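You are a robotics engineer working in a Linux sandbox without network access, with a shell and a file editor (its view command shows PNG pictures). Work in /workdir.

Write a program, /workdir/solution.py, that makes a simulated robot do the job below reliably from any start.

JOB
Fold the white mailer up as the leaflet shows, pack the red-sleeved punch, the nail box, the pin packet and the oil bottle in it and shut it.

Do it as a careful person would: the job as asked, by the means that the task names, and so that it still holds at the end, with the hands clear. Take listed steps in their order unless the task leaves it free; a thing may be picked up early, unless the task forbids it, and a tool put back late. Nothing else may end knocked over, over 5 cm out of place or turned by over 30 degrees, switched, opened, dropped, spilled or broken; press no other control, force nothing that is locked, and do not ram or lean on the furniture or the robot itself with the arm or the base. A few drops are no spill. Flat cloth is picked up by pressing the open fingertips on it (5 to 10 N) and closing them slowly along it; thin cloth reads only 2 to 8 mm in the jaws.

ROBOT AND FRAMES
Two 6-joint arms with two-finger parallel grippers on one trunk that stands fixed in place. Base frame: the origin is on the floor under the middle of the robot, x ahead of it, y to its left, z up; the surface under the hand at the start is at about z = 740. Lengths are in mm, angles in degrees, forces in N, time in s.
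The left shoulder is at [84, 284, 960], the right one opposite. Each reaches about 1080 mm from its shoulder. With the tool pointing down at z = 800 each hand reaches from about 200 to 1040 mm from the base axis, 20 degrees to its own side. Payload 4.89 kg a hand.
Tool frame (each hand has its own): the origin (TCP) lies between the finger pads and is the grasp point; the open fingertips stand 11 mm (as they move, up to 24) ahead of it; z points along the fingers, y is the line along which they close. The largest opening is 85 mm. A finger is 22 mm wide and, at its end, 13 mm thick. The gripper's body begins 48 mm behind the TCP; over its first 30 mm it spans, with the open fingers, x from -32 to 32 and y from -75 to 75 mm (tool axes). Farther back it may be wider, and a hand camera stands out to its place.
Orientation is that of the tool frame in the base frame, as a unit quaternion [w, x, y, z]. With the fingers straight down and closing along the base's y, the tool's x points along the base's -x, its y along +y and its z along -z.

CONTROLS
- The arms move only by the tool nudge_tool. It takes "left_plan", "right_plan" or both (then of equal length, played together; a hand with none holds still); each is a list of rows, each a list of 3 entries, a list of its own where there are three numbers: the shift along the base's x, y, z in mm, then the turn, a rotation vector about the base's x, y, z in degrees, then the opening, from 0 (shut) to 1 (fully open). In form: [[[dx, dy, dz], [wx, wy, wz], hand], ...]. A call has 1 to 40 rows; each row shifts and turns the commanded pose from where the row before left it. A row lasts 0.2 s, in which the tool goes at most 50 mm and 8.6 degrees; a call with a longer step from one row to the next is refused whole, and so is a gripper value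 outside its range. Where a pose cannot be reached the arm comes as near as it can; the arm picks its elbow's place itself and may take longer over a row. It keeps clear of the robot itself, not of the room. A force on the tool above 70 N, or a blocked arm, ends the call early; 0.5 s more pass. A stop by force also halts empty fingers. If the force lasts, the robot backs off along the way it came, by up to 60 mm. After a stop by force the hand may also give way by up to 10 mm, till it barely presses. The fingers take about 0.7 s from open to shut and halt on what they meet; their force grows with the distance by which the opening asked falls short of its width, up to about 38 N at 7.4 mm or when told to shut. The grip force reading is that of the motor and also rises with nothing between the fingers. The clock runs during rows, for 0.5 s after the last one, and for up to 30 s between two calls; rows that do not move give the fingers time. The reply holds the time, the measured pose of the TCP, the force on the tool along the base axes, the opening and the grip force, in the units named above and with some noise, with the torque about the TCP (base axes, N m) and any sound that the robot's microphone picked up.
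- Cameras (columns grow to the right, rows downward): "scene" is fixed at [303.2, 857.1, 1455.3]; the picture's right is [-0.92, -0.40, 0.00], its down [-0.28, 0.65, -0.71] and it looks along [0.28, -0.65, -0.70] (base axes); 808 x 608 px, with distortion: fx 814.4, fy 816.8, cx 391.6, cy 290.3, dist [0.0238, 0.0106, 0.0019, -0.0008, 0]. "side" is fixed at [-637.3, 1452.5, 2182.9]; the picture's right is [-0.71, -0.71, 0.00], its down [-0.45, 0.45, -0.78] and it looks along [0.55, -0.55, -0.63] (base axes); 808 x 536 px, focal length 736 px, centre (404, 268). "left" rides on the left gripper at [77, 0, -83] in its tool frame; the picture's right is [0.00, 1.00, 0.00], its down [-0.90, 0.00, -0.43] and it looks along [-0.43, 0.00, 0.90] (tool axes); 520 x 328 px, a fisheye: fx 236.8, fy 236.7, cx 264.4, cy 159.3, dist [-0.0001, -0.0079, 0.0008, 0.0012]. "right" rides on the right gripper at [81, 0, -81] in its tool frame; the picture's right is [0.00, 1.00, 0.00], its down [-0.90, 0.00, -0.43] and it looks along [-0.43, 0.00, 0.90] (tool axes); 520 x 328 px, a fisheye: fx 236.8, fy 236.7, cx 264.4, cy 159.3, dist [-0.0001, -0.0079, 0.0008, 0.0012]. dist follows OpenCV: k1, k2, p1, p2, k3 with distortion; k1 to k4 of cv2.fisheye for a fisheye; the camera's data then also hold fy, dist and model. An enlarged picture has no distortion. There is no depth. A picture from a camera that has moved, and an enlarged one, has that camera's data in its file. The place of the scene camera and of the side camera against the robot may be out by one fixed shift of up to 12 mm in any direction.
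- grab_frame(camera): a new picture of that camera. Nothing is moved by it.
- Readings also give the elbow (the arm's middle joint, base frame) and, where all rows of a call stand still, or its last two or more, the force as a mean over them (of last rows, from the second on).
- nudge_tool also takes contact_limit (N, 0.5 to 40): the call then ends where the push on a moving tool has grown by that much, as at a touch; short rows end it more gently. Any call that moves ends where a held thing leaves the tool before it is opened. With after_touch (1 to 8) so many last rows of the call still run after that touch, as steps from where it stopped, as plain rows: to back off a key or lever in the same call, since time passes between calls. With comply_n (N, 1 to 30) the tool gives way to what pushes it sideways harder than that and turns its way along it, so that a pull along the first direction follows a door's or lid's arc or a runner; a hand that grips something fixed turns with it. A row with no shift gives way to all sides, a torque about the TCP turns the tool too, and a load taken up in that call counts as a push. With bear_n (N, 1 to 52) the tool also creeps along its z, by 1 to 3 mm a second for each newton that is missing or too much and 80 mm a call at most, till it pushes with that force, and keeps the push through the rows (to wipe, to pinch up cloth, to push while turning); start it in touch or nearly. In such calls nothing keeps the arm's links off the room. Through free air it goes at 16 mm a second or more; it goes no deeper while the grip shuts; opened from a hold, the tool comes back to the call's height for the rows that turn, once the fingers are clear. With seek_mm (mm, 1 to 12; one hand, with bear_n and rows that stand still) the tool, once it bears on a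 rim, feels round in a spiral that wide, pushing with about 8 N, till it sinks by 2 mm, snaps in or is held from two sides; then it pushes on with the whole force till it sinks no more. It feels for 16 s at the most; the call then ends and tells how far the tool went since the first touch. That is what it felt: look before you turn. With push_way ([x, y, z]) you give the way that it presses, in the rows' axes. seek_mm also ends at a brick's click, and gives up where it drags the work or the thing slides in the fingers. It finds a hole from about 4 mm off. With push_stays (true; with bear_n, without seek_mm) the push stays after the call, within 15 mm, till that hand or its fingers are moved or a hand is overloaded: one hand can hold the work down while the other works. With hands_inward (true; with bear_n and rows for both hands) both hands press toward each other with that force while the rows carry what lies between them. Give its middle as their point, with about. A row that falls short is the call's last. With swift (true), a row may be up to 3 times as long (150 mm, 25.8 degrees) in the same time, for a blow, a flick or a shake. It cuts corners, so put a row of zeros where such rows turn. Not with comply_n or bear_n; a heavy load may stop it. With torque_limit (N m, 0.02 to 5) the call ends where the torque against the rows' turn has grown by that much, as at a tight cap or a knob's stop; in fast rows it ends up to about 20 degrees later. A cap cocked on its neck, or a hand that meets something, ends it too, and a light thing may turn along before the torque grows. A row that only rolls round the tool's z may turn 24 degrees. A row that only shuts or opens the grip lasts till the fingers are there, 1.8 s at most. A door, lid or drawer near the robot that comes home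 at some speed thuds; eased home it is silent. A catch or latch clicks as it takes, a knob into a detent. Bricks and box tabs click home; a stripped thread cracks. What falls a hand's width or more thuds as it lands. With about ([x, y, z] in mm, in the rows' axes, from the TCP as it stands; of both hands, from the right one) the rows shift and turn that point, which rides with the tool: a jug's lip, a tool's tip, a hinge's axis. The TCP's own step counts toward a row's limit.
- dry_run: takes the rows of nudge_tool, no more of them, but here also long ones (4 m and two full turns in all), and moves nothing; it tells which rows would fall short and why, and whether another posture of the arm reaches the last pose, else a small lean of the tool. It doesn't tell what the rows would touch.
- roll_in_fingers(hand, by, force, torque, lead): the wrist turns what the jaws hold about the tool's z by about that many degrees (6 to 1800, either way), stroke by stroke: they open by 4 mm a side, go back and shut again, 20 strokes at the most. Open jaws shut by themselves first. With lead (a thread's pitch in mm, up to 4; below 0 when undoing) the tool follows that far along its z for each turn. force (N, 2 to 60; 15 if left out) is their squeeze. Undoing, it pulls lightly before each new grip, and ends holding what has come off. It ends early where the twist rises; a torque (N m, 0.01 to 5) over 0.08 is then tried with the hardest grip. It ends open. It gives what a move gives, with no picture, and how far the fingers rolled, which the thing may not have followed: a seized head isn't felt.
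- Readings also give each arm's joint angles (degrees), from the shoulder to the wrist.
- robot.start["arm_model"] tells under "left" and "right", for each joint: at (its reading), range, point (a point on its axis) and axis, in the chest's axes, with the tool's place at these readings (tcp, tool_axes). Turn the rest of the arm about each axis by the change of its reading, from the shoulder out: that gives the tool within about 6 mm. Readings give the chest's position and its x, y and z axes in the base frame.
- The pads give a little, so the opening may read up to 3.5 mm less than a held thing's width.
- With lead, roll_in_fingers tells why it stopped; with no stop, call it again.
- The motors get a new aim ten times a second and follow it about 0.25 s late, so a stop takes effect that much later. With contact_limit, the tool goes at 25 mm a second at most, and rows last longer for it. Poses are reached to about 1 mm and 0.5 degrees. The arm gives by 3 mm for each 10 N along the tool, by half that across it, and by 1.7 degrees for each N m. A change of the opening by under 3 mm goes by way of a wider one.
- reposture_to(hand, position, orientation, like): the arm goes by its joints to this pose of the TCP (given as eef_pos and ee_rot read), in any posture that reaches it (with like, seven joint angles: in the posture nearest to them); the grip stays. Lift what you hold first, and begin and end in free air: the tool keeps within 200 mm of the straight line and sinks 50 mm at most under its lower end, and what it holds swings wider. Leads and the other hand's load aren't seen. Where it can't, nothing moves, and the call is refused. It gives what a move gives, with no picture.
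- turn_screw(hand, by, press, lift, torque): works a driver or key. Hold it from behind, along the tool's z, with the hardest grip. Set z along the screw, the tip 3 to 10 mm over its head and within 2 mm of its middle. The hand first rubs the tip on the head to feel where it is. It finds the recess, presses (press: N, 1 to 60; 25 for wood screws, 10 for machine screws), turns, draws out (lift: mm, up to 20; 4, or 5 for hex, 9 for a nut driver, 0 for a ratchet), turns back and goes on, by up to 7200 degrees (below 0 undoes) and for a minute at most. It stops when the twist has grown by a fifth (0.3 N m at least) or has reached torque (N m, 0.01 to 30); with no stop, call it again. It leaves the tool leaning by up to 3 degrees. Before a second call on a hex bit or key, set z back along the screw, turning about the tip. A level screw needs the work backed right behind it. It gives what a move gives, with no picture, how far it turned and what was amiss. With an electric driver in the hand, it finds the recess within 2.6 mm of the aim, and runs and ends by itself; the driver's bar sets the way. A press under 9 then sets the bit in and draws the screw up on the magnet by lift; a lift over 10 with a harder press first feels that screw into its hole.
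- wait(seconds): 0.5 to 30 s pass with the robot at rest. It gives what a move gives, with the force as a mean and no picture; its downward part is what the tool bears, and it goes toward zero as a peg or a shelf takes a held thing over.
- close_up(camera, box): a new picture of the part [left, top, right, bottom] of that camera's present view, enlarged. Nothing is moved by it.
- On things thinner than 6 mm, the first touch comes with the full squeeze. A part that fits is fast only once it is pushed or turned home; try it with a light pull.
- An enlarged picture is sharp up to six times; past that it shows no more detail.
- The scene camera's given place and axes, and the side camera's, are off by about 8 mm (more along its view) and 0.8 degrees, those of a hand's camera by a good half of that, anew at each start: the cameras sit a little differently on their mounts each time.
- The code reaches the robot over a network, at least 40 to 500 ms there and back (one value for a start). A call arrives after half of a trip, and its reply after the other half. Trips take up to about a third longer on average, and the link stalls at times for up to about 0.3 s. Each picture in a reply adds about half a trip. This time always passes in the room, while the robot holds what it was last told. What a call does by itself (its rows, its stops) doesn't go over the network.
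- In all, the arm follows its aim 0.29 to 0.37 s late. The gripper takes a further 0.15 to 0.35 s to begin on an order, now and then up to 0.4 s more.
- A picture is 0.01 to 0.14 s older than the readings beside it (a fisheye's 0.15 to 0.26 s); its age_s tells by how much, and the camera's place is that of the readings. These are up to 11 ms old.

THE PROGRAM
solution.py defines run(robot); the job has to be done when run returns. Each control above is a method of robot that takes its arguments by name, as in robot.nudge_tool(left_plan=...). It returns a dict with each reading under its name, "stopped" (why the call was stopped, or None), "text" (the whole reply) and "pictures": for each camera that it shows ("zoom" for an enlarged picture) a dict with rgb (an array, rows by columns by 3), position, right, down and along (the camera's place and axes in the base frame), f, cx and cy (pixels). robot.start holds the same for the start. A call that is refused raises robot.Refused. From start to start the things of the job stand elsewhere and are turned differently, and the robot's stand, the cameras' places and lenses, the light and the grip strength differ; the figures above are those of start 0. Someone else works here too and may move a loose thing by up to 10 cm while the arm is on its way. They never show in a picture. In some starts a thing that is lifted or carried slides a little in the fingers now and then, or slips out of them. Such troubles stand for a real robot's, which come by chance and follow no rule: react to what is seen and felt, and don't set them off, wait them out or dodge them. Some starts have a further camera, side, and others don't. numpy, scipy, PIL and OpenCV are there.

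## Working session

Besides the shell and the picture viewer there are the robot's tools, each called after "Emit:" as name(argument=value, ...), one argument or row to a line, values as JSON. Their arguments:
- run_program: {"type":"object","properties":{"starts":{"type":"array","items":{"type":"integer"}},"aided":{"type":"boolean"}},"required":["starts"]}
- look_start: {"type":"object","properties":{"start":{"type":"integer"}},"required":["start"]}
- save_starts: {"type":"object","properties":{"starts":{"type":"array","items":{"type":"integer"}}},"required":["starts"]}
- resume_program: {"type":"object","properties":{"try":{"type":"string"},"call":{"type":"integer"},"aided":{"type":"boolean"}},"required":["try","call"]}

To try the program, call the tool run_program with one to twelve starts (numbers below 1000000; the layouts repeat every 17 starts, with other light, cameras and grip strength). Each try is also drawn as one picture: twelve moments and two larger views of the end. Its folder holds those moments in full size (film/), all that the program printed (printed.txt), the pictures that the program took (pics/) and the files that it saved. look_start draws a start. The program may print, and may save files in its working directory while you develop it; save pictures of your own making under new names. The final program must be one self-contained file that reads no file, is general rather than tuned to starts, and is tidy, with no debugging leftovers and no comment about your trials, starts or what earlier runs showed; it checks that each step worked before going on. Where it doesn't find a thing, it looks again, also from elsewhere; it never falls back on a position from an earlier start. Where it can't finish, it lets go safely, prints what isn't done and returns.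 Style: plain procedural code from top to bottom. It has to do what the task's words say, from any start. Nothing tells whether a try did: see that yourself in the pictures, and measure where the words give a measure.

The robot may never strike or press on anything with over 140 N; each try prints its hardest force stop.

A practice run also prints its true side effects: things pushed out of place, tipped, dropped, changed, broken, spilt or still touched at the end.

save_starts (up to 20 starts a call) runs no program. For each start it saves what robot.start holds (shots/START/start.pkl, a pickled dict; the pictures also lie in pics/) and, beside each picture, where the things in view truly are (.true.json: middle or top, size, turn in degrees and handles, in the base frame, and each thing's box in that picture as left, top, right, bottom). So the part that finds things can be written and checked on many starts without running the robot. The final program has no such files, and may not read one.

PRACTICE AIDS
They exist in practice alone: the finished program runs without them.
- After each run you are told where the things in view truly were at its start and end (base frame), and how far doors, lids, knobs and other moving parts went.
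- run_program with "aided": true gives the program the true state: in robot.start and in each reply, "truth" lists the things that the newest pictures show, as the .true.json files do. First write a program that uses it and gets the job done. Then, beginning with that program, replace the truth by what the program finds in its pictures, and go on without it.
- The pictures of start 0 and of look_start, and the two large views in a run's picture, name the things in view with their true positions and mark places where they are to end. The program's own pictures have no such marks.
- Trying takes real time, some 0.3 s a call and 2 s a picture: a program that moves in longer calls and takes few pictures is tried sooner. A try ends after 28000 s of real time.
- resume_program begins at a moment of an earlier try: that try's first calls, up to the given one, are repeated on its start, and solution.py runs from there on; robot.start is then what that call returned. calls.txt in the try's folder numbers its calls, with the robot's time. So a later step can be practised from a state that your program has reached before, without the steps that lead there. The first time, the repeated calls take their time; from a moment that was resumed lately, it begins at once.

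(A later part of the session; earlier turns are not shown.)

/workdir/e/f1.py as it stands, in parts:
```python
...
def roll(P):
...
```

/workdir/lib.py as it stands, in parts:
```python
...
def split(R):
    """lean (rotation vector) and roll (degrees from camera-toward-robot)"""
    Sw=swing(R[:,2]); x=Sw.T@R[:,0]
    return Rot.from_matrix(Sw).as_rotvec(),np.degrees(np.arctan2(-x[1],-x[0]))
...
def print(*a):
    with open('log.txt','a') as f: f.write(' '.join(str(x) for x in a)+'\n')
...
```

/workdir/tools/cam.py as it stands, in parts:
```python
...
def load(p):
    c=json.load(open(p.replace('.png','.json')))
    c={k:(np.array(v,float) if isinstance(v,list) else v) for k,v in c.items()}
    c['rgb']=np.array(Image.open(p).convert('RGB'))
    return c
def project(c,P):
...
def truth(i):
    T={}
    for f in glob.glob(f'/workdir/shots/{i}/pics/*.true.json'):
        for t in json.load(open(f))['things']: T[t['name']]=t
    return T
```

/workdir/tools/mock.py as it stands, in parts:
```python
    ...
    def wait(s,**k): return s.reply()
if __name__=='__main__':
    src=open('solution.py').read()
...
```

View /workdir/v/s.png

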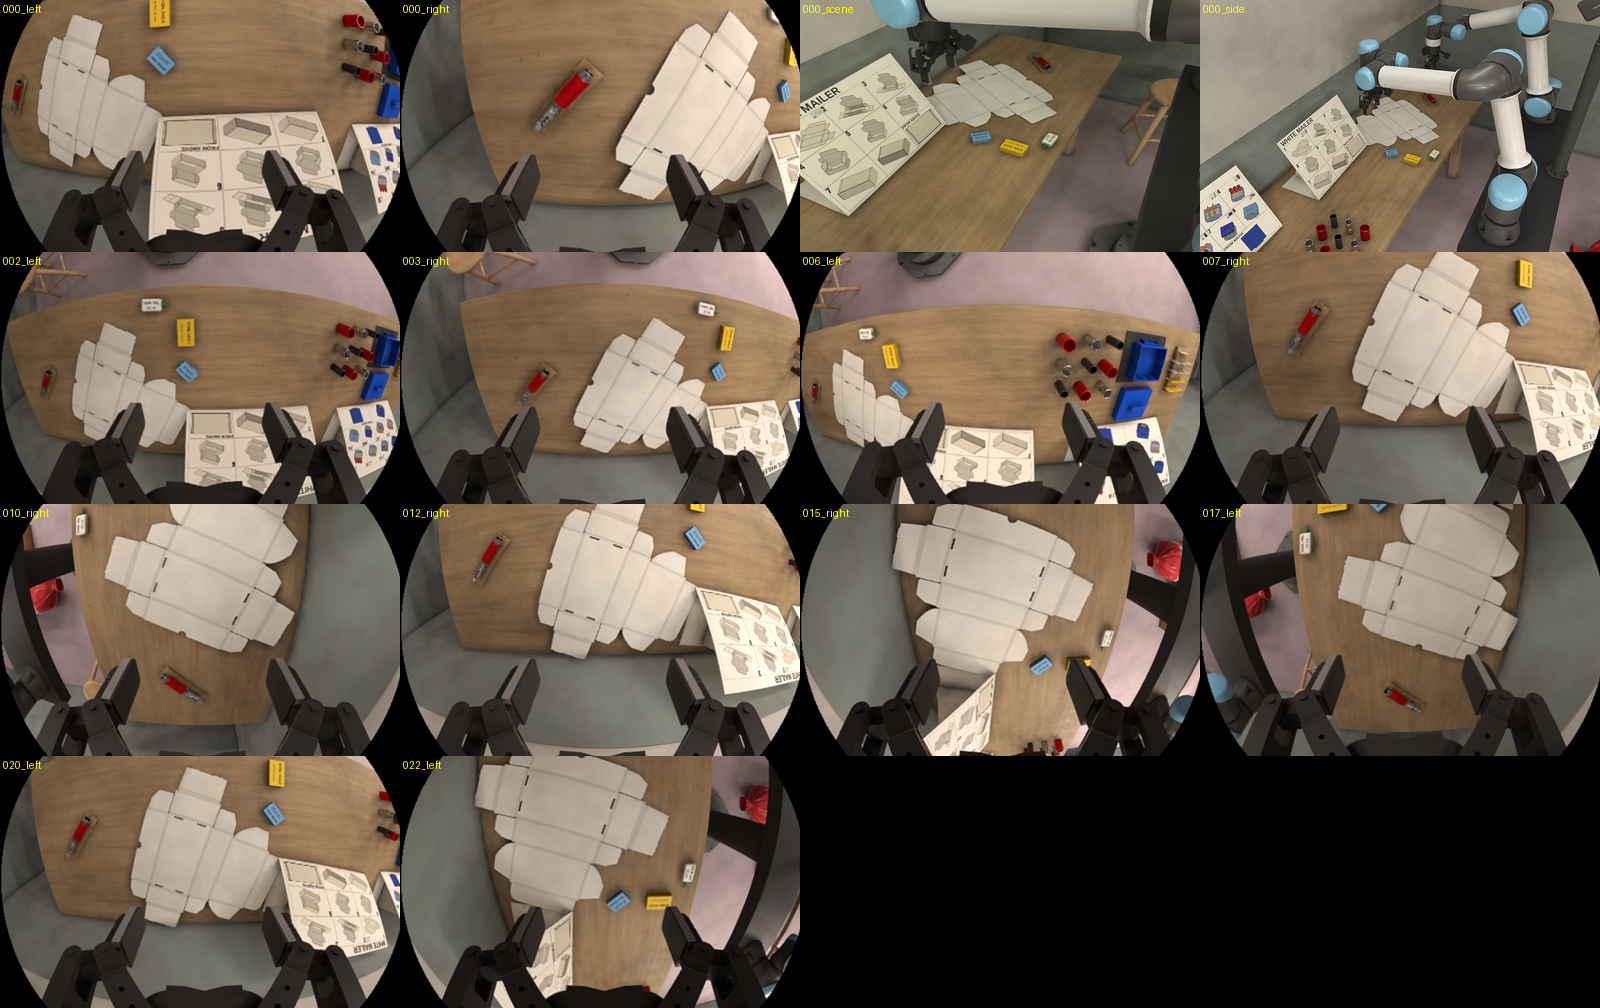

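Emit:
run_program(
  starts=[12,15,5],
  aided=true,
)

```text
start 12: the program ran to its end; ended at 29 s after 18 calls; force stops 0; side effects: none; picture: runs/049_start12/film.png
truly, at the start (base frame, mm): white mailer middle [706.0, -139.0, 741.0], turned 145.0 degrees; red-sleeved punch middle [604.0, -452.0, 762.0], turned -14.0 degrees; white mailer inside top [704.0, -142.0, 743.0], turned 145.0 degrees; nail box middle [468.0, 220.0, 751.0], turned 148.0 degrees; pin packet middle [640.0, 320.0, 749.0], turned -161.0 degrees; oil bottle middle [572.0, 220.0, 749.0], turned -25.0 degrees; leaflet middle [883.0, 281.0, 873.0], turned -90.0 degrees; white mailer right lid wing middle [506.0, -216.0, 741.0], turned to 0.0 degrees (shut 90.0, open 0.0); white mailer right back ear middle [548.0, -136.0, 741.0], turned to 0.0 degrees (shut 90.0, open 0.0); white mailer lid middle [604.0, -284.0, 741.0], turned to -0.0 degrees (shut 90.0, open 0.0); white mailer tuck flap middle [556.0, -353.0, 741.0], turned to -0.0 degrees (shut 90.0, open 0.0); white mailer back wall middle [655.0, -212.0, 741.0], turned to -0.0 degrees (shut 90.0, open 0.0); white mailer right outer wall middle [592.0, -59.0, 741.0], turned to -0.0 degrees (shut 90.0, open 0.0); white mailer right wall top middle [565.0, -40.0, 741.0], turned to 0.0 degrees (shut 90.0, open 0.0); white mailer right inner wall middle [537.0, -21.0, 741.0], turned to 0.0 degrees (shut 90.0, open 0.0); white mailer left lid wing middle [702.0, -354.0, 741.0], turned to 0.0 degrees (shut 90.0, open 0.0)
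truly, at the end (base frame, mm): white mailer middle [706.0, -139.0, 741.0], turned 145.0 degrees; red-sleeved punch middle [604.0, -452.0, 762.0], turned -14.0 degrees; white mailer inside top [704.0, -142.0, 743.0], turned 145.0 degrees; nail box middle [468.0, 220.0, 751.0], turned 148.0 degrees; pin packet middle [640.0, 320.0, 749.0], turned -161.0 degrees; oil bottle middle [572.0, 220.0, 749.0], turned -25.0 degrees; white mailer right outer wall middle [592.0, -59.0, 741.0], turned to -0.0 degrees (shut 90.0, open 0.0); white mailer right back ear middle [548.0, -136.0, 741.0], turned to 0.0 degrees (shut 90.0, open 0.0); white mailer right wall top middle [565.0, -40.0, 741.0], turned to 0.0 degrees (shut 90.0, open 0.0); white mailer right inner wall middle [537.0, -21.0, 741.0], turned to 0.0 degrees (shut 90.0, open 0.0); white mailer back wall middle [655.0, -212.0, 741.0], turned to -0.0 degrees (shut 90.0, open 0.0); white mailer right front ear middle [649.0, 9.0, 741.0], turned to -0.0 degrees (shut 90.0, open 0.0); white mailer right lid wing middle [506.0, -216.0, 741.0], turned to 0.0 degrees (shut 90.0, open 0.0); white mailer front wall middle [757.0, -66.0, 741.0], turned to 0.0 degrees (shut 90.0, open 0.0); white mailer tuck flap middle [556.0, -353.0, 741.0], turned to -0.0 degrees (shut 90.0, open 0.0); white mailer lid middle [604.0, -284.0, 741.0], turned to -0.0 degrees (shut 90.0, open 0.0)
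truly, parts that move: white mailer right lid wing turns from 90 (shut) to 0 (open) degrees: 0 at the start, 0 to 0 on the way, 0 at the end; white mailer right back ear turns from 90 (shut) to 0 (open) degrees: 0 at the start, 0 to 0 on the way, 0 at the end; white mailer lid turns from 90 (shut) to 0 (open) degrees: -0 at the start, -0 to -0 on the way, -0 at the end; white mailer tuck flap turns from 90 (shut) to 0 (open) degrees: -0 at the start, -0 to -0 on the way, -0 at the end; white mailer back wall turns from 90 (shut) to 0 (open) degrees: -0 at the start, -0 to -0 on the way, -0 at the end; white mailer right outer wall turns from 90 (shut) to 0 (open) degrees: -0 at the start, -0 to -0 on the way, -0 at the end; white mailer right wall top turns from 90 (shut) to 0 (open) degrees: 0 at the start, 0 to 0 on the way, 0 at the end; white mailer right inner wall turns from 90 (shut) to 0 (open) degrees: 0 at the start, 0 to 0 on the way, 0 at the end

start 15: the program ran to its end; ended at 29 s after 18 calls; force stops 0; side effects: none; picture: runs/049_start15/film.png
truly, at the start (base frame, mm): white mailer middle [673.0, -43.0, 743.0], turned -116.0 degrees; red-sleeved punch middle [755.0, -332.0, 762.0], turned 172.0 degrees; white mailer inside top [676.0, -45.0, 745.0], turned -116.0 degrees; nail box middle [452.0, 122.0, 751.0], turned -111.0 degrees; pin packet middle [527.0, 29.0, 749.0], turned 101.0 degrees; oil bottle middle [641.0, 225.0, 749.0], turned 2.0 degrees; leaflet middle [861.0, 334.0, 873.0], turned -89.0 degrees; white mailer right inner wall middle [581.0, -228.0, 743.0], turned to -0.0 degrees (shut 90.0, open 0.0); white mailer left inner wall middle [764.0, 142.0, 744.0], turned to 0.9 degrees (shut 90.0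, open 0.0); white mailer right wall top middle [596.0, -198.0, 743.0], turned to -0.1 degrees (shut 90.0, open 0.0); white mailer left wall top middle [750.0, 112.0, 743.0], turned to -0.0 degrees (shut 90.0, open 0.0); white mailer left front ear middle [652.0, 114.0, 742.0], turned to 0.3 degrees (shut 90.0, open 0.0); white mailer right outer wall middle [611.0, -168.0, 743.0], turned to -0.0 degrees (shut 90.0, open 0.0); white mailer left outer wall middle [734.0, 82.0, 743.0], turned to -0.0 degrees (shut 90.0, open 0.0); white mailer right back ear middle [693.0, -200.0, 745.0], turned to -0.0 degrees (shut 90.0, open 0.0); white mailer right front ear middle [536.0, -121.0, 742.0], turned to 0.1 degrees (shut 90.0, open 0.0)
truly, at the end (base frame, mm): white mailer middle [679.0, -36.0, 743.0], turned -116.0 degrees; red-sleeved punch middle [755.0, -332.0, 762.0], turned 172.0 degrees; white mailer inside top [682.0, -38.0, 745.0], turned -116.0 degrees; nail box middle [452.0, 122.0, 751.0], turned -111.0 degrees; pin packet middle [527.0, 29.0, 749.0], turned 101.0 degrees; oil bottle middle [641.0, 225.0, 749.0], turned 2.0 degrees; white mailer front wall middle [599.0, 4.0, 742.0], turned to 1.5 degrees (shut 90.0, open 0.0); white mailer back wall middle [759.0, -76.0, 745.0], turned to -1.7 degrees (shut 90.0, open 0.0); white mailer left outer wall middle [741.0, 89.0, 743.0], turned to 0.0 degrees (shut 90.0, open 0.0); white mailer right outer wall middle [617.0, -160.0, 743.0], turned to 0.0 degrees (shut 90.0, open 0.0); white mailer left front ear middle [658.0, 121.0, 742.0], turned to 0.3 degrees (shut 90.0, open 0.0); white mailer left back ear middle [816.0, 42.0, 745.0], turned to -0.0 degrees (shut 90.0, open 0.0); white mailer right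 front ear middle [542.0, -114.0, 742.0], turned to 0.1 degrees (shut 90.0, open 0.0); white mailer right back ear middle [699.0, -193.0, 745.0], turned to -0.0 degrees (shut 90.0, open 0.0); white mailer left wall top middle [756.0, 119.0, 743.0], turned to 0.1 degrees (shut 90.0, open 0.0); white mailer right wall top middle [602.0, -191.0, 743.0], turned to -0.1 degrees (shut 90.0, open 0.0)
truly, parts that move: white mailer right inner wall turns from 90 (shut) to 0 (open) degrees: -0 at the start, -0 to -0 on the way, -0 at the end; white mailer left inner wall turns from 90 (shut) to 0 (open) degrees: 0.9 at the start, 0.9 to 0.9 on the way, 0.9 at the end; white mailer right wall top turns from 90 (shut) to 0 (open) degrees: -0.1 at the start, -0.1 to -0.1 on the way, -0.1 at the end; white mailer left wall top turns from 90 (shut) to 0 (open) degrees: -0 at the start, -0 to -0 on the way, -0 at the end; white mailer left front ear turns from 90 (shut) to 0 (open) degrees: 0.3 at the start, 0.3 to 0.3 on the way, 0.3 at the end; white mailer right outer wall turns from 90 (shut) to 0 (open) degrees: -0 at the start, -0 to -0 on the way, -0 at the end; white mailer left outer wall turns from 90 (shut) to 0 (open) degrees: -0 at the start, -0 to -0 on the way, -0 at the end; white mailer right back ear turns from 90 (shut) to 0 (open) degrees: -0 at the start, -0 to -0 on the way, -0 at the end

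start 5: the program ran to its end; ended at 29 s after 18 calls; force stops 0; side effects: none; picture: runs/049_start5/film.png
truly, at the start (base frame, mm): white mailer middle [765.0, -58.0, 741.0], turned 18.0 degrees; red-sleeved punch middle [647.0, -373.0, 762.0], turned -21.0 degrees; white mailer inside top [764.0, -54.0, 743.0], turned 18.0 degrees; nail box middle [509.0, 237.0, 751.0], turned 95.0 degrees; pin packet middle [745.0, 347.0, 749.0], turned -129.0 degrees; oil bottle middle [661.0, 384.0, 749.0], turned 90.0 degrees; white mailer left inner wall middle [569.0, -123.0, 741.0], turned to 0.0 degrees (shut 90.0, open 0.0); white mailer left wall top middle [601.0, -113.0, 741.0], turned to 0.0 degrees (shut 90.0, open 0.0); white mailer tuck flap middle [682.0, 190.0, 741.0], turned to -0.0 degrees (shut 90.0, open 0.0); leaflet middle [929.0, 444.0, 873.0], turned -86.0 degrees; white mailer left outer wall middle [633.0, -102.0, 741.0], turned to -0.0 degrees (shut 90.0, open 0.0); white mailer left front ear middle [668.0, -183.0, 741.0], turned to -0.0 degrees (shut 90.0, open 0.0); white mailer left back ear middle [613.0, -16.0, 741.0], turned to 0.0 degrees (shut 90.0, open 0.0); punch rest middle [648.0, -372.0, 745.0], turned -21.0 degrees; white mailer lid middle [709.0, 110.0, 741.0], turned to -0.0 degrees (shut 90.0, open 0.0); white mailer right lid wing middle [822.0, 149.0, 741.0], turned to 0.0 degrees (shut 90.0, open 0.0)
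truly, at the end (base frame, mm): white mailer middle [765.0, -58.0, 741.0], turned 18.0 degrees; red-sleeved punch middle [647.0, -373.0, 762.0], turned -21.0 degrees; white mailer inside top [764.0, -54.0, 743.0], turned 18.0 degrees; nail box middle [509.0, 237.0, 751.0], turned 95.0 degrees; pin packet middle [745.0, 347.0, 749.0], turned -129.0 degrees; oil bottle middle [661.0, 384.0, 749.0], turned 90.0 degrees; white mailer back wall middle [736.0, 27.0, 741.0], turned to -0.0 degrees (shut 90.0, open 0.0); white mailer lid middle [709.0, 110.0, 741.0], turned to -0.0 degrees (shut 90.0, open 0.0); white mailer left back ear middle [613.0, -16.0, 741.0], turned to 0.0 degrees (shut 90.0, open 0.0); white mailer left lid wing middle [595.0, 73.0, 741.0], turned to 0.0 degrees (shut 90.0, open 0.0); white mailer left outer wall middle [633.0, -102.0, 741.0], turned to -0.0 degrees (shut 90.0, open 0.0); white mailer left wall top middle [601.0, -113.0, 741.0], turned to 0.0 degrees (shut 90.0, open 0.0); white mailer right back ear middle [861.0, 67.0, 741.0], turned to 0.0 degrees (shut 90.0, open 0.0); white mailer tuck flap middle [682.0, 190.0, 741.0], turned to -0.0 degrees (shut 90.0, open 0.0); white mailer right lid wing middle [822.0, 149.0, 741.0], turned to 0.0 degrees (shut 90.0, open 0.0); white mailer front wall middle [793.0, -143.0, 741.0], turned to 0.0 degrees (shut 90.0, open 0.0)
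truly, parts that move: white mailer left inner wall turns from 90 (shut) to 0 (open) degrees: 0 at the start, 0 to 0 on the way, 0 at the end; white mailer left wall top turns from 90 (shut) to 0 (open) degrees: 0 at the start, 0 to 0 on the way, 0 at the end; white mailer tuck flap turns from 90 (shut) to 0 (open) degrees: -0 at the start, -0 to -0 on the way, -0 at the end; white mailer left outer wall turns from 90 (shut) to 0 (open) degrees: -0 at the start, -0 to -0 on the way, -0 at the end; white mailer left front ear turns from 90 (shut) to 0 (open) degrees: -0 at the start, -0 to -0 on the way, -0 at the end; white mailer left back ear turns from 90 (shut) to 0 (open) degrees: 0 at the start, 0 to 0 on the way, 0 at the end; white mailer lid turns from 90 (shut) to 0 (open) degrees: -0 at the start, -0 to -0 on the way, -0 at the end; white mailer right lid wing turns from 90 (shut) to 0 (open) degrees: 0 at the start, 0 to 0 on the way, 0 at the end
```

```bash
cd /workdir && python3 - <<'EOF'
import pickle,numpy as np,glob
from PIL import Image
rows=[]
for f in sorted(glob.glob('runs/049*/survey.pkl')):
    d=pickle.load(open(f,'rb')); D=d['D']
    print(f,[[(t['centre'],t['yaw'],t['tilt']) for t in v['truth'] if t['name']=='white mailer'] for v in (D[0],D[4],D[-1])])
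    rows.append(np.hstack([D[i]['pic']['rgb'] for i in (0,1,2)]))
    for v in D[:10:3]:
        c=v['pic']; p,R,g=v['cmd']; print('  ',v['h'],np.round(R.T@(c['position']-p),1),np.round(R.T@(c['position']-np.array(v['pos'])),1),np.round(R.T@c['along'],4))
Image.fromarray(np.vstack(rows)).save('v/s.png')
EOF
```

```text
runs/049_start12/survey.pkl [[([706.0, -139.0, 741.0], 145.0, 0)], [([706.0, -139.0, 741.0], 145.0, 0)], [([706.0, -139.0, 741.0], 145.0, 0)]]
   left [ 76.8  -1.1 -81.3] [ 76.9  -0.3 -83.2] [-4.307e-01 -7.000e-04  9.025e-01]
   right [ 76.   0. -83.] [ 77.    0.  -82.5] [-4.305e-01 -3.000e-04  9.025e-01]
   right [ 76.8  -1.2 -80.7] [ 78.7  -0.7 -81.4] [-0.4341  0.0033  0.9009]
   left [ 76.    0.  -81.9] [ 76.1   0.1 -82.4] [-0.4323  0.0047  0.9017]
runs/049_start15/survey.pkl [[([674.0, -42.0, 743.0], -116.0, 2)], [([675.0, -41.0, 743.0], -116.0, 2)], [([679.0, -36.0, 743.0], -116.0, 2)]]
   left [ 76.9  -1.3 -82.7] [ 77.6   0.5 -82.2] [-4.301e-01  6.000e-04  9.028e-01]
   right [ 77.4   1.2 -82. ] [ 76.9   0.3 -82. ] [-4.330e-01  3.000e-04  9.014e-01]
   right [ 77.7   0.6 -82.1] [ 76.3  -0.4 -82.4] [-0.4314  0.0022  0.9021]
   left [ 75.1  -0.6 -83.1] [ 74.8  -1.1 -84.7] [-0.4298  0.0048  0.9029]
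runs/049_start5/survey.pkl [[([765.0, -58.0, 741.0], 18.0, 0)], [([765.0, -58.0, 741.0], 18.0, 0)], [([765.0, -58.0, 741.0], 18.0, 0)]]
   left [ 76.1  -0.9 -85.2] [ 76.4   1.  -83.5] [-4.297e-01  9.000e-04  9.030e-01]
   right [ 78.3  -0.5 -84.4] [ 77.2   0.7 -84.4] [-4.303e-01  1.000e-04  9.027e-01]
   right [ 77.1  -1.7 -83.8] [ 76.8  -0.6 -83.7] [-0.429   0.0041  0.9033]
   left [ 77.8  -0.3 -83.7] [ 77.2   0.8 -83.2] [-0.4294  0.0025  0.9031]
```

View /workdir/v/s.png

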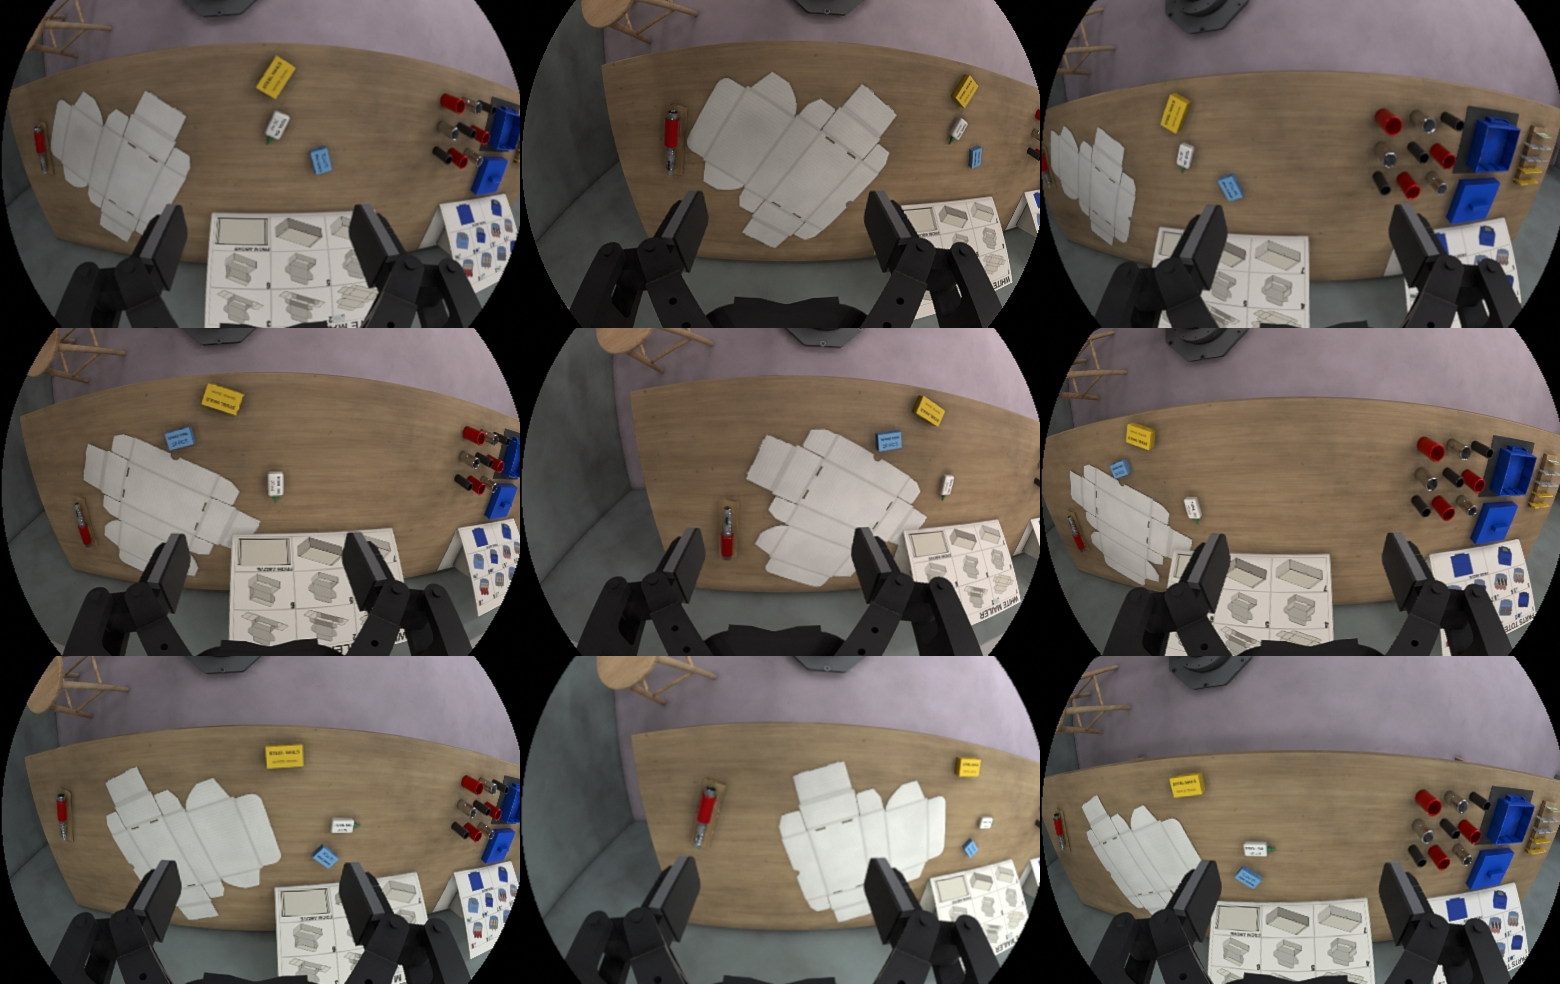

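```bash
cd /workdir
python3 - <<'EOF'
import sys,pickle,glob; sys.path.insert(0,'tools')
from cam import *
def col(c,P):
    q=project(c,P); ok=(q[:,0]>5)&(q[:,0]<515)&(q[:,1]>3)&(q[:,1]<185)
    if ok.sum()<3: return None
    q=q[ok].round().astype(int); return np.median(c['rgb'][q[:,1],q[:,0]],0)
def rectpts(t,du,dv,z,ou=0):
    a=np.radians(t['yaw']); u=np.array([np.cos(a),np.sin(a),0]); v=np.array([-u[1],u[0],0])
    return np.array([np.r_[t['centre'][:2],z]+u*(i+ou)+v*j for i in np.linspace(-du,du,7) for j in np.linspace(-dv,dv,5)])
def line(c,T):
    rgb=c['rgb'][:185].reshape(-1,3).astype(float)+1; a=np.log(rgb[:,0]/rgb[:,2]); w=np.median(rgb[(a>.3)&(a<1.1)&(rgb[:,0]>50)],0)
    s=str(w.astype(int))
    for n,du,dv,z,ou in (('white mailer',80,40,743,0),('nail box',30,17,762,0),('pin packet',22,14,758,0),('oil bottle',20,12,758,-10),('oil bottle',4,2,752,28),('red-sleeved punch',20,8,775,-25)):
        k=col(c,rectpts(T[n],du,dv,z,ou)) if n in T else None
        s+=' '+(n[:3]+str(np.round((k+1)/w*[140,108,74]).astype(int)) if k is not None else '')
    return s
for i in range(0,17,2):
    T=truth(i)
    for h in('left','right'): print(i,h[0],line(load(f'shots/{i}/pics/000_{h}.png'),T))
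d=pickle.load(open('runs/049_start12/survey.pkl','rb'))
for v in d['D']: print(v['h'][0],line(v['pic'],d['T']))
EOF
```

```text
0 l [110  92  71] whi[213 194 165] nai[183 140  30]  oil[236 215 182] oil[56 87 46] 
0 r [96 78 59] whi[255 233 203]  pin[155 176 196] oil[238 209 172] oil[171 136  98] red[131   7   8]
2 l [113  94  71] whi[199 180 154] nai[170 126  39] pin[ 94 118 135] oil[208 186 159] oil[82 64 43] red[102   7   7]
2 r [98 81 60] whi[249 224 194] nai[274 212  74] pin[146 181 196] oil[263 235 202] oil[56 71 42] red[183  12  14]
4 l [97 84 71] whi[193 176 150] nai[225 174  43]    
4 r [106  90  74] whi[234 214 180] nai[234 178  73]    red[110  23  19]
6 l [125 104  81] whi[192 174 148] nai[211 161  37] pin[105 141 157] oil[196 179 153] oil[ 80 117  72] 
6 r [103  87  67] whi[242 218 187] nai[258 197  70] pin[140 167 180] oil[247 220 189] oil[72 94 57] red[139   9  12]
8 l [127 100  73]  nai[219 167  40] pin[103 129 146]   red[115  24  21]
8 r [105  88  67] whi[232 211 180] nai[272 211  86] pin[155 168 176] oil[229 207 178] oil[67 69 46] red[148   7  10]
10 l [105  91  70] whi[202 183 156] nai[227 173  45] pin[105 138 156] oil[212 189 160] oil[79 90 54] red[45  1  1]
10 r [114  97  74] whi[242 220 189] nai[1 1 1]  oil[210 186 151] oil[56 62 32] 
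12 l [103  86  68] whi[185 170 144]  pin[116 151 169] oil[227 206 175] oil[67 85 49] red[4 1 1]
12 r [106  87  66] whi[209 189 163] nai[228 175  63] pin[133 146 155] oil[214 194 166] oil[162 127  87] red[108   6   7]
14 l [131 108  83] whi[195 177 151]  pin[114 126 139] oil[230 209 178] oil[116  93  65] 
14 r [117  95  71] whi[230 209 179] nai[274 215  80] pin[134 167 186] oil[236 211 184] oil[157 153 115] red[106   6   6]
16 l [135 108  80] whi[211 191 165]  pin[118 149 166] oil[196 175 150] oil[55 82 45] red[110  12  12]
16 r [92 78 59] whi[253 229 199] nai[2 1 1] pin[158 168 177] oil[195 172 147] oil[111 109  73] red[163   7  10]
l [105  88  69] whi[192 174 149] nai[228 176  45] pin[123 160 176] oil[217 199 169] oil[71 92 51] red[117   6   8]
r [103  85  65] whi[212 191 162] nai[235 179  58] pin[135 156 168] oil[204 184 157] oil[160 127  87] red[110   8   9]
l [110  92  73] whi[186 170 143] nai[219 168  41] pin[112 148 165] oil[224 207 175] oil[78 85 49] 
r [112  92  70] whi[194 175 150] nai[244 190  70] pin[136 163 180] oil[209 189 162] oil[146 119  82] red[110  13  16]
r [105  86  65] whi[220 201 174]     
r [97 79 61] whi[208 190 160] nai[247 195  72] pin[144 170 182] oil[202 183 155] oil[149 122  82] red[120  12  16]
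r [93 76 57] whi[227 207 180]     
l [93 79 62] whi[202 180 153]     
l [112  94  74] whi[184 168 142] nai[239 184  64] pin[124 146 156] oil[219 196 169] oil[110 101  67] red[141   8  10]
l [101  85  67] whi[197 177 150]     
```

```bash
mkdir -p /workdir/src && cd /workdir && cat > src/a_base.py <<'EOF'
"""Fold the white mailer, pack the four things in it and shut it.

Lengths are in mm and angles in degrees. The mailer's own frame has its origin on the table under
the middle of its floor, u along the front wall to the right, v toward the lid and z up.
"""
import re
from types import SimpleNamespace

import cv2
import numpy as np
from scipy.spatial.transform import Rotation

HANDS = ('left', 'right')
TABLE = 740.0
CARD = 3.0
FULL = 85.0
UP = np.array([0.0, 0.0, 1.0])

now = SimpleNamespace()


class Trouble(Exception):
    """A step that could not be done."""


# ---------------------------------------------------------------- geometry

def vec(*values):
    return np.array(values, float)


def unit(v):
    v = np.asarray(v, float)
    return v / np.linalg.norm(v, axis=-1, keepdims=True)


def sin(angle):
    return np.sin(np.radians(angle))


def cos(angle):
    return np.cos(np.radians(angle))


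def wrap(angle):
    return (angle + 180) % 360 - 180


def heading(v):
    return np.degrees(np.arctan2(v[1], v[0]))


def flat(angle):
    return vec(cos(angle), sin(angle), 0)


def turn(axis, angle):
    return spin(unit(axis) * np.radians(angle))


def spin(rotvec):
    return Rotation.from_rotvec(rotvec).as_matrix()


def grid(*axes):
    return np.stack(np.meshgrid(*axes, indexing='ij'), -1).reshape(-1, len(axes)).astype(float)


EOF
cat > src/c_see.py <<'EOF'
# ---------------------------------------------------------------- pictures

def prepare(hand, picture):
    """A hand camera's picture with its colours taken relative to the table's wood."""
    rgb = picture['rgb'].astype(np.float32) + 3
    warmth = np.log(rgb[..., 0] / rgb[..., 2])
    warm = (warmth > 0.3) & (warmth < 0.9) & (rgb[..., 0] > 50)
    if warm.sum() > 8000 or hand not in now.wood:
        now.wood[hand] = np.median(rgb[warm], 0)
    rgb /= now.wood[hand]
    r, g, b = np.moveaxis(np.log(cv2.GaussianBlur(rgb, (0, 0), 0.7)), -1, 0)
    cool, green = b - r, g - (r + b) / 2
    return SimpleNamespace(
        hand=hand, lens=picture, slip=np.zeros(6), tint=rgb[..., 2] - rgb[..., 0],
        wood=(abs(cool) < 0.17) & (abs(green) < 0.1) & (r > -0.9),
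        card=(cool > 0.24) & (cool < 0.6) & (abs(green) < 0.09) & (b > -0.1),
        white=(cool > 0.24) & (cool < 0.6) & (abs(green) < 0.09) & (b > 0.4),
        red=(cool < -0.4) & (green < -0.35),
        yellow=(cool < -0.35) & (green > 0.12) & (r > -0.3),
        blue=(cool > 0.66) & (b > 0.1) & (green > -0.1),
        green=(green > 0.2) & (cool > -0.1) & (cool < 0.8) & (g > -1.2))


def camera(view):
    """The camera's place and axes, corrected for how it sits on its mount."""
    lens = view.lens
    axes = np.stack([lens['right'], lens['down'], lens['along']], 1)
    error = now.mount[view.hand] + view.slip
    return lens['position'] + axes @ error[:3], axes @ spin(error[3:])


def bend(lens, angle):
    k, square = lens['dist'], angle * angle
    return angle * (1 + square * (k[0] + square * (k[1] + square * (k[2] + square * k[3]))))


def project(view, points):
    place, axes = camera(view)
    lens, d = view.lens, (points - place) @ axes
    r = np.hypot(d[..., 0], d[..., 1]) + 1e-9
    scale = bend(lens, np.minimum(np.arctan2(r, d[..., 2]), 1.5)) / r
    return d[..., :2] * scale[..., None] * (lens['f'], lens['fy']) + (lens['cx'], lens['cy'])


def back_project(view, pixels, z):
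    """Where the rays through these pixels meet the level z."""
    place, axes = camera(view)
    lens = view.lens
    d = (pixels - (lens['cx'], lens['cy'])) / (lens['f'], lens['fy'])
    r = np.linalg.norm(d, axis=1, keepdims=True) + 1e-9
    angle = 2 * r - bend(lens, r)
    rays = np.hstack([d / r * np.sin(angle), np.cos(angle)]) @ axes.T
    return place + rays * (z - place[2]) / np.minimum(rays[:, 2:], -0.05)


def lookup(image, pixels):
    """The image's values at the nearest pixels; zero outside it."""
    x, y = np.moveaxis(np.rint(pixels).astype(int), -1, 0)
    inside = (x >= 0) & (x < image.shape[1]) & (y >= 0) & (y < image.shape[0])
    return image[np.where(inside, y, 0), np.where(inside, x, 0)] * inside


# ---------------------------------------------------------------- the mailer's model

def cut_panels():
    """Each panel of the flat blank: its parent, a point on its crease, its way out and its outline."""
    def band(u, v0, v1):
        return [(-u, v0), (u, v0), (u, v1), (-u, v1)]

    def strip(u0, u1, v):
        return [(u0, -v), (u1, -v), (u1, v), (u0, v)]

    corner = [(72 + 20 * cos(a), 269 + 20 * sin(a)) for a in range(0, 91, 30)]
    ear = [(104.8, 61), (158.5, 61), (158.5, 101), (135, 115), (104.8, 116)]
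    wing = [(96.8, 122), (112, 127), (125, 138), (140, 157), (148, 170), (148, 209), (96.8, 227)]
    panels = {
        'floor': (None, (0, 0), 0, band(108.3, -59, 59)),
        'front': ('floor', (0, -59), -90, band(104.8, -119, -59)),
        'back': ('floor', (0, 59), 90, band(104.8, 59, 120)),
        'lid': ('back', (0, 120), 90, band(96.8, 120, 235)),
        'tuck': ('lid', (0, 235), 90, [(-92, 235), (92, 235)] + corner + [(-u, v) for u, v in corner[::-1]])}
    for s, name in ((1, 'right '), (-1, 'left ')):
        for part, parent, u, outline in (
                ('front ear', 'front', 104.8, [(u, -v) for u, v in ear]),
                ('back ear', 'back', 104.8, ear),
                ('wing', 'lid', 96.8, wing),
                ('outer', 'floor', 108.3, strip(108.3, 169.1, 60.3)),
                ('top', name + 'outer', 169.1, strip(169.1, 175.9, 58)),
                ('inner', name + 'top', 175.9, strip(175.9, 234.5, 56))):
            panels[name + part] = (parent, (s * u, 0), 90 - 90 * s, [(s * a, b) for a, b in outline])
    return panels


PANELS = cut_panels()


def rim(outline):
    """Points along an outline, on both faces of the card, with the outline's direction there."""
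    points, ways = [], []
    for a, b in zip(np.array(outline, float), np.roll(outline, -1, 0)):
        count = int(np.ceil(np.linalg.norm(b - a) / 7))
        points += [a + (b - a) * i / count for i in range(count)]
        ways += [unit(b - a) * (i > 0) for i in range(count)]
    return (np.vstack([np.c_[points, np.full(len(points), z)] for z in (0, CARD)]),
            np.vstack([np.c_[ways, np.zeros(len(ways))]] * 2))


RIMS = {name: rim(panel[3]) for name, panel in PANELS.items()}


def pose_mailer(box):
    """The rim points of the folded mailer in the base frame, and each crease's place, axis and panels."""
    frames, creases, points, ways, owners = {None: (box.axes, box.origin)}, {}, [], [], []
    for name, (parent, at, way, _) in PANELS.items():
        axes, origin = frames[parent]
        at, axis = vec(*at, CARD / 2), flat(way - 90)
        fold = turn(axis, box.folds.get(name, 0))
        frames[name] = axes @ fold, origin + axes @ (at - fold @ at)
        creases[name] = origin + axes @ at, axes @ axis, []
        above = name
        while above:
            creases[above][2].append(name)
            above = PANELS[above][0]
        points.append(RIMS[name][0] @ frames[name][0].T + frames[name][1])
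        ways.append(RIMS[name][1] @ frames[name][0].T)
        owners += [name] * len(points[-1])
    return np.vstack(points), np.vstack(ways), np.array(owners), creases


def silhouette(view, points, owners, zoom=1):
    mask = np.zeros(np.multiply(view.wood.shape, zoom), np.uint8)
    pixels = np.rint(((project(view, points) + 0.5) * zoom - 0.5) * 16).astype(np.int32)
    for name in PANELS:
        for face in np.split(pixels[owners == name], 2):
            cv2.fillPoly(mask, [face], 1, shift=4)
    return cv2.morphologyEx(mask, cv2.MORPH_CLOSE, np.ones((4 * zoom + 1,) * 2, np.uint8))


def outline_in(view, points, ways, owners):
    """The rim points on the mailer's outline in this view: their numbers, pixels, outward normals,
    and how far the outline shifts outward for each mm that they move."""
    mask = silhouette(view, points, owners, 3)
    pixels = project(view, points)
    along = project(view, points + ways) - pixels
    normals = unit(along[:, ::-1] * (1, -1) + 1e-9)
    ahead, behind = (lookup(mask, (pixels + d * normals) * 3 + 1) for d in (0.8, -0.8))
    normals *= np.where(ahead, -1, 1)[:, None]
    keep = np.flatnonzero((ahead != behind) & (np.linalg.norm(along, axis=1) > 0.1))
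    pixels, normals = pixels[keep], normals[keep]
    gains = np.stack([((project(view, points[keep] + e) - pixels) * normals).sum(1) for e in np.eye(3)], 1)
    return keep, pixels, normals, gains


def edge_offsets(view, pixels, normals, span):
    """How far along each normal the card gives way to wood, and whether it does so within the span."""
    steps = np.arange(-span - 3, span + 3.1, 0.5)
    line = (pixels[:, None] + steps[:, None] * normals[:, None]).astype(np.float32)
    tint = cv2.remap(view.tint, line[..., 0], line[..., 1], cv2.INTER_LINEAR)
    drop = cv2.GaussianBlur(tint[:, :-4] - tint[:, 4:], (7, 1), 1.2)[:, 3:-3]
    valid = lookup(view.card, line[:, 1:-11]) & lookup(view.wood, line[:, 11:-1])
    best = np.argmax(drop[:, 1:-1] * valid * np.exp(-(steps[6:-6] / span) ** 2 / 4), 1)
    before, at, after = (drop[np.arange(len(best)), best + i] for i in range(3))
    offsets = steps[6:-6][best] + np.clip((before - after) / np.minimum(before - 2 * at + after, -1e-6) / 4, -0.5, 0.5)
    return offsets, valid[np.arange(len(best)), best] & (at > 0.08)


def search_mailer(views, box, reach, swing, step):
    """Move the model to where, within this reach and swing, its outline best parts card from wood."""
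    points, ways, owners, _ = pose_mailer(box)
    shifts = grid(np.arange(-reach, reach + 1, step), np.arange(-reach, reach + 1, step), [0])
    yaws = np.arange(-swing, swing + 0.1, step / 3)
    scores = np.zeros((len(yaws), len(shifts)))
    for view in views:
        keep, _, _, gains = outline_in(view, points, ways, owners)
        few = slice(None, None, len(keep) // 70 + 1)
        edge, out = points[keep[few]] - box.origin, unit(gains[few] * (1, 1, 0)) * step
        for i, yaw in enumerate(yaws):
            inner, outer = (project(view, (edge + d) @ turn(UP, yaw).T + box.origin + shifts[:, None])
                            for d in (-out, out))
            card, wood = lookup(view.card, inner), lookup(view.wood, outer)
            scores[i] += (card & wood).sum(1) - lookup(view.wood, inner).sum(1)
    i, j = np.unravel_index(scores.argmax(), scores.shape)
    box.origin, box.axes = box.origin + shifts[j], turn(UP, yaws[i]) @ box.axes


def fit_mailer(views, box, loose, rise=0.5, learn=False):
    """Fit the model's pose and its loose creases (name: how unsure) to its outline in the views.

    rise tells how far its floor may be off the table. With learn, the cameras' mounts are fitted too.
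    Returns the share of the outline that is seen where it should be, and how unsure the pose stays.
    """
    first, count = dict(box.folds), 6 + len(loose)
    mount = [3, 3, 3, 0.005, 0.005, 0.005]
    unsure = np.concatenate([[50, 50, rise, rise / 130, rise / 130, 0.5], np.radians(list(loose.values())),
                             np.multiply(mount * 2, 1 if learn else 1e-4)]
                            + [np.multiply(mount, 0.25 if now.calibrated or learn else 1)] * len(views))
    for span in (10, 8, 6, 4, 3, 2, 2, 2):
        points, ways, owners, creases = pose_mailer(box)
        state = np.concatenate([[0, 0, box.origin[2] - TABLE, -box.axes[1, 2], box.axes[0, 2], 0],
                                [np.radians(box.folds.get(n, 0) - first.get(n, 0)) for n in loose]]
                               + [now.mount[hand] * learn for hand in HANDS] + [view.slip for view in views])
        matrix, pull, hits, shown = np.diag(unsure ** -2.0), -state / unsure ** 2, 0, 1
        for k, view in enumerate(views):
            keep, pixels, normals, gains = outline_in(view, points, ways, owners)
            if not len(keep):
                continue
            offsets, found = edge_offsets(view, pixels, normals, span)
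            at, (place, axes) = points[keep], camera(view)
            slopes = np.zeros((len(keep), len(unsure)))
            slopes[:, :6] = np.c_[gains, np.cross(at - box.origin, gains)]
            for j, name in enumerate(loose):
                pivot, axis, moved = creases[name]
                slopes[:, 6 + j] = np.cross(at - pivot, gains) @ axis * np.isin(owners[keep], moved)
            for block in (HANDS.index(view.hand), 2 + k):
                slopes[:, count + 6 * block:][:, :6] = -np.c_[gains @ axes, np.cross(at - place, gains) @ axes]
            weights = found / (1 + (offsets / (span / 4)) ** 2) / (span / 2.5) ** 2
            matrix += slopes.T @ (slopes * weights[:, None])
            pull += slopes.T @ (offsets * weights)
            hits += (found & (abs(offsets) < 1.2)).sum()
            shown += (lookup(view.wood, pixels + 3 * normals) | lookup(view.wood, pixels - 3 * normals)).sum()
        change = np.linalg.solve(matrix, pull)
        box.origin, box.axes = box.origin + change[:3], spin(change[3:6]) @ box.axes
        for name, angle in zip(loose, np.degrees(change[6:count])):
            box.folds[name] = box.folds.get(name, 0) + angle
        for held, part in zip([now.mount[hand] for hand in HANDS] + [view.slip for view in views],
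                              change[count:].reshape(-1, 6)):
            held += part
    spread = np.sqrt(np.diag(np.linalg.inv(matrix)))
    return hits / shown, max(spread[0], spread[1], spread[5] * 100)


EOF
cat > tools/t1.py <<'EOF'
import sys,pickle,glob,time
exec(open('src/a_base.py').read()+open('src/c_see.py').read())
from PIL import Image
def overlay(view,box,z=2):
    im=cv2.resize(view.lens['rgb'],None,fx=z,fy=z,interpolation=cv2.INTER_CUBIC)
    P,Wy,O,_=pose_mailer(box); k,q,n,g=outline_in(view,P,Wy,O); off,f=edge_offsets(view,q,n,2)
    for p,o,ok in zip(q,off,f): cv2.circle(im,tuple(np.rint((p+.5)*z-.5).astype(int)),1,(0,255,0) if ok and abs(o)<1.2 else (255,0,0),-1)
    return im
def reset(): now.wood={}; now.mount={h:np.zeros(6) for h in HANDS}; now.calibrated=False
def show(b): return f"{np.round(b.origin,1)} {heading(b.axes[:,0]):.2f} tilt {np.degrees(np.arccos(b.axes[2,2])):.1f}"
if __name__=='__main__':
  np.set_printoptions(suppress=True,linewidth=200)
  for f in sorted(glob.glob('runs/04[89]*/survey.pkl')):
    d=pickle.load(open(f,'rb')); reset(); V=[prepare(v['h'],v['pic']) for v in d['D']]
    box=SimpleNamespace(origin=vec(640,0,TABLE),axes=np.eye(3),folds={})
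    t=time.time(); search_mailer(V[1:2],box,300,180,15); t1=time.time(); search_mailer(V[:2],box,18,6,6); a=show(box)
    r=fit_mailer(V[:2],box,{},6); m=[t for t in d['D'][1]['truth'] if t['name']=='white mailer'][0]
    print(f,m['centre'],m['yaw'],'|',a,'|',show(box),np.round(r,2),f'{t1-t:.1f} {time.time()-t1:.1f}')
    for v in V: v.slip[:]=0
    r=fit_mailer(V[4:],box,{},.5,True); print('   cal',show(box),np.round(r,2),[np.round(now.mount[h]*[1,1,1,57,57,57],2) for h in HANDS]); now.calibrated=True
    print('   slips',np.round(np.std([v.slip*[1,1,1,57,57,57] for v in V[4:]],0),2))
    for v in V[:4]:
        r=fit_mailer([v],box,{}); print('      ',show(box),np.round(r,2))
    if '12' in f: Image.fromarray(np.hstack([overlay(V[i],box,2)[:,150:900] for i in (5,7)])).save('v/s.png')
EOF
python3 tools/t1.py
```

```text
runs/048_start7/survey.pkl [718.0, -130.0, 750.0] -26.0 | [ 709. -129.  740.] -27.00 tilt 0.0 | [ 710.4 -133.8  749.4] -26.47 tilt 3.1 [0.96 2.79] 2.0 0.1
   cal [ 740.4 -110.1  740. ] -23.43 tilt 0.9 [0.43 0.57] [array([  1.47,   2.4 , -10.64,   0.14,  -0.24,   0.34]), array([ 5.49, -1.66, 10.48,  0.06, -0.35,  0.02])]
   slips [0.81 1.26 0.86 0.08 0.07 0.07]
       [ 709.8 -133.2  741.1] -26.58 tilt 0.3 [0.83 1.16]
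       [ 710.  -130.9  740.5] -25.97 tilt 0.9 [0.8  1.02]
       [ 709.1 -142.   740.2] -28.62 tilt 0.6 [0.8  2.06]
       [ 715.7 -120.1  740.8] -25.44 tilt 0.6 [0.85 0.98]
runs/049_start12/survey.pkl [706.0, -139.0, 741.0] 145.0 | [ 697. -141.  740.] 145.00 tilt 0.0 | [ 700.  -136.8  742.4] 144.94 tilt 0.3 [1.  2.8] 1.4 0.1
   cal [ 705.6 -138.4  740.2] 145.01 tilt 0.1 [0.96 0.46] [array([-1.2 , -1.76,  7.86, -0.17,  0.37,  0.04]), array([ 0.92,  4.03,  1.64, -0.48, -0.21, -0.06])]
   slips [0.44 0.58 0.26 0.04 0.03 0.04]
       [ 705.4 -137.   740.1] 144.93 tilt 0.1 [1.01 1.08]
       [ 706.1 -137.3  740.1] 145.08 tilt 0.1 [0.98 1.02]
       [ 704.6 -136.2  740. ] 144.94 tilt 0.1 [1.01 1.48]
       [ 706.  -137.9  740.2] 145.16 tilt 0.2 [0.97 0.98]
runs/049_start15/survey.pkl [674.0, -42.0, 743.0] -116.0 | [676. -48. 740.] -117.00 tilt 0.0 | [674.5 -46.2 740.5] -116.26 tilt 0.6 [0.97 2.77] 1.4 0.1
   cal [676.7 -37.9 740. ] -116.40 tilt 0.4 [0.97 0.42] [array([ 1.1 , -4.74,  1.16, -0.22,  0.26,  0.19]), array([ 4.4 , -1.94, -5.27,  0.25,  0.4 ,  0.34])]
   slips [0.46 0.65 0.64 0.05 0.01 0.04]
       [669.9 -40.  740.1] -116.45 tilt 0.2 [0.95 1.07]
       [671.5 -43.1 739.9] -116.31 tilt 0.3 [0.97 1.02]
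       [672.1 -37.7 740.1] -116.68 tilt 0.3 [1.   1.32]
       [675.2 -41.3 740. ] -116.34 tilt 0.2 [0.96 0.96]
runs/049_start5/survey.pkl [765.0, -58.0, 741.0] 18.0 | [766. -60. 740.] 17.00 tilt 0.0 | [759.5 -61.9 746.1] 18.04 tilt 0.2 [0.97 2.85] 1.5 0.1
   cal [764.3 -58.5 740.4] 18.09 tilt 0.1 [0.96 0.45] [array([ 2.16, -3.16,  4.39, -0.03, -0.15, -0.14]), array([ 0.09, -0.17,  8.49, -0.31, -0.02, -0.04])]
   slips [0.24 0.37 0.36 0.02 0.02 0.03]
       [762.2 -58.7 739.9] 18.16 tilt 0.2 [0.98 1.05]
       [762.9 -62.7 740.6] 18.09 tilt 0.0 [0.97 1.05]
       [758.  -59.6 739.9] 18.00 tilt 0.2 [0.99 1.61]
       [763.5 -60.5 740.6] 18.13 tilt 0.1 [0.95 0.96]
```

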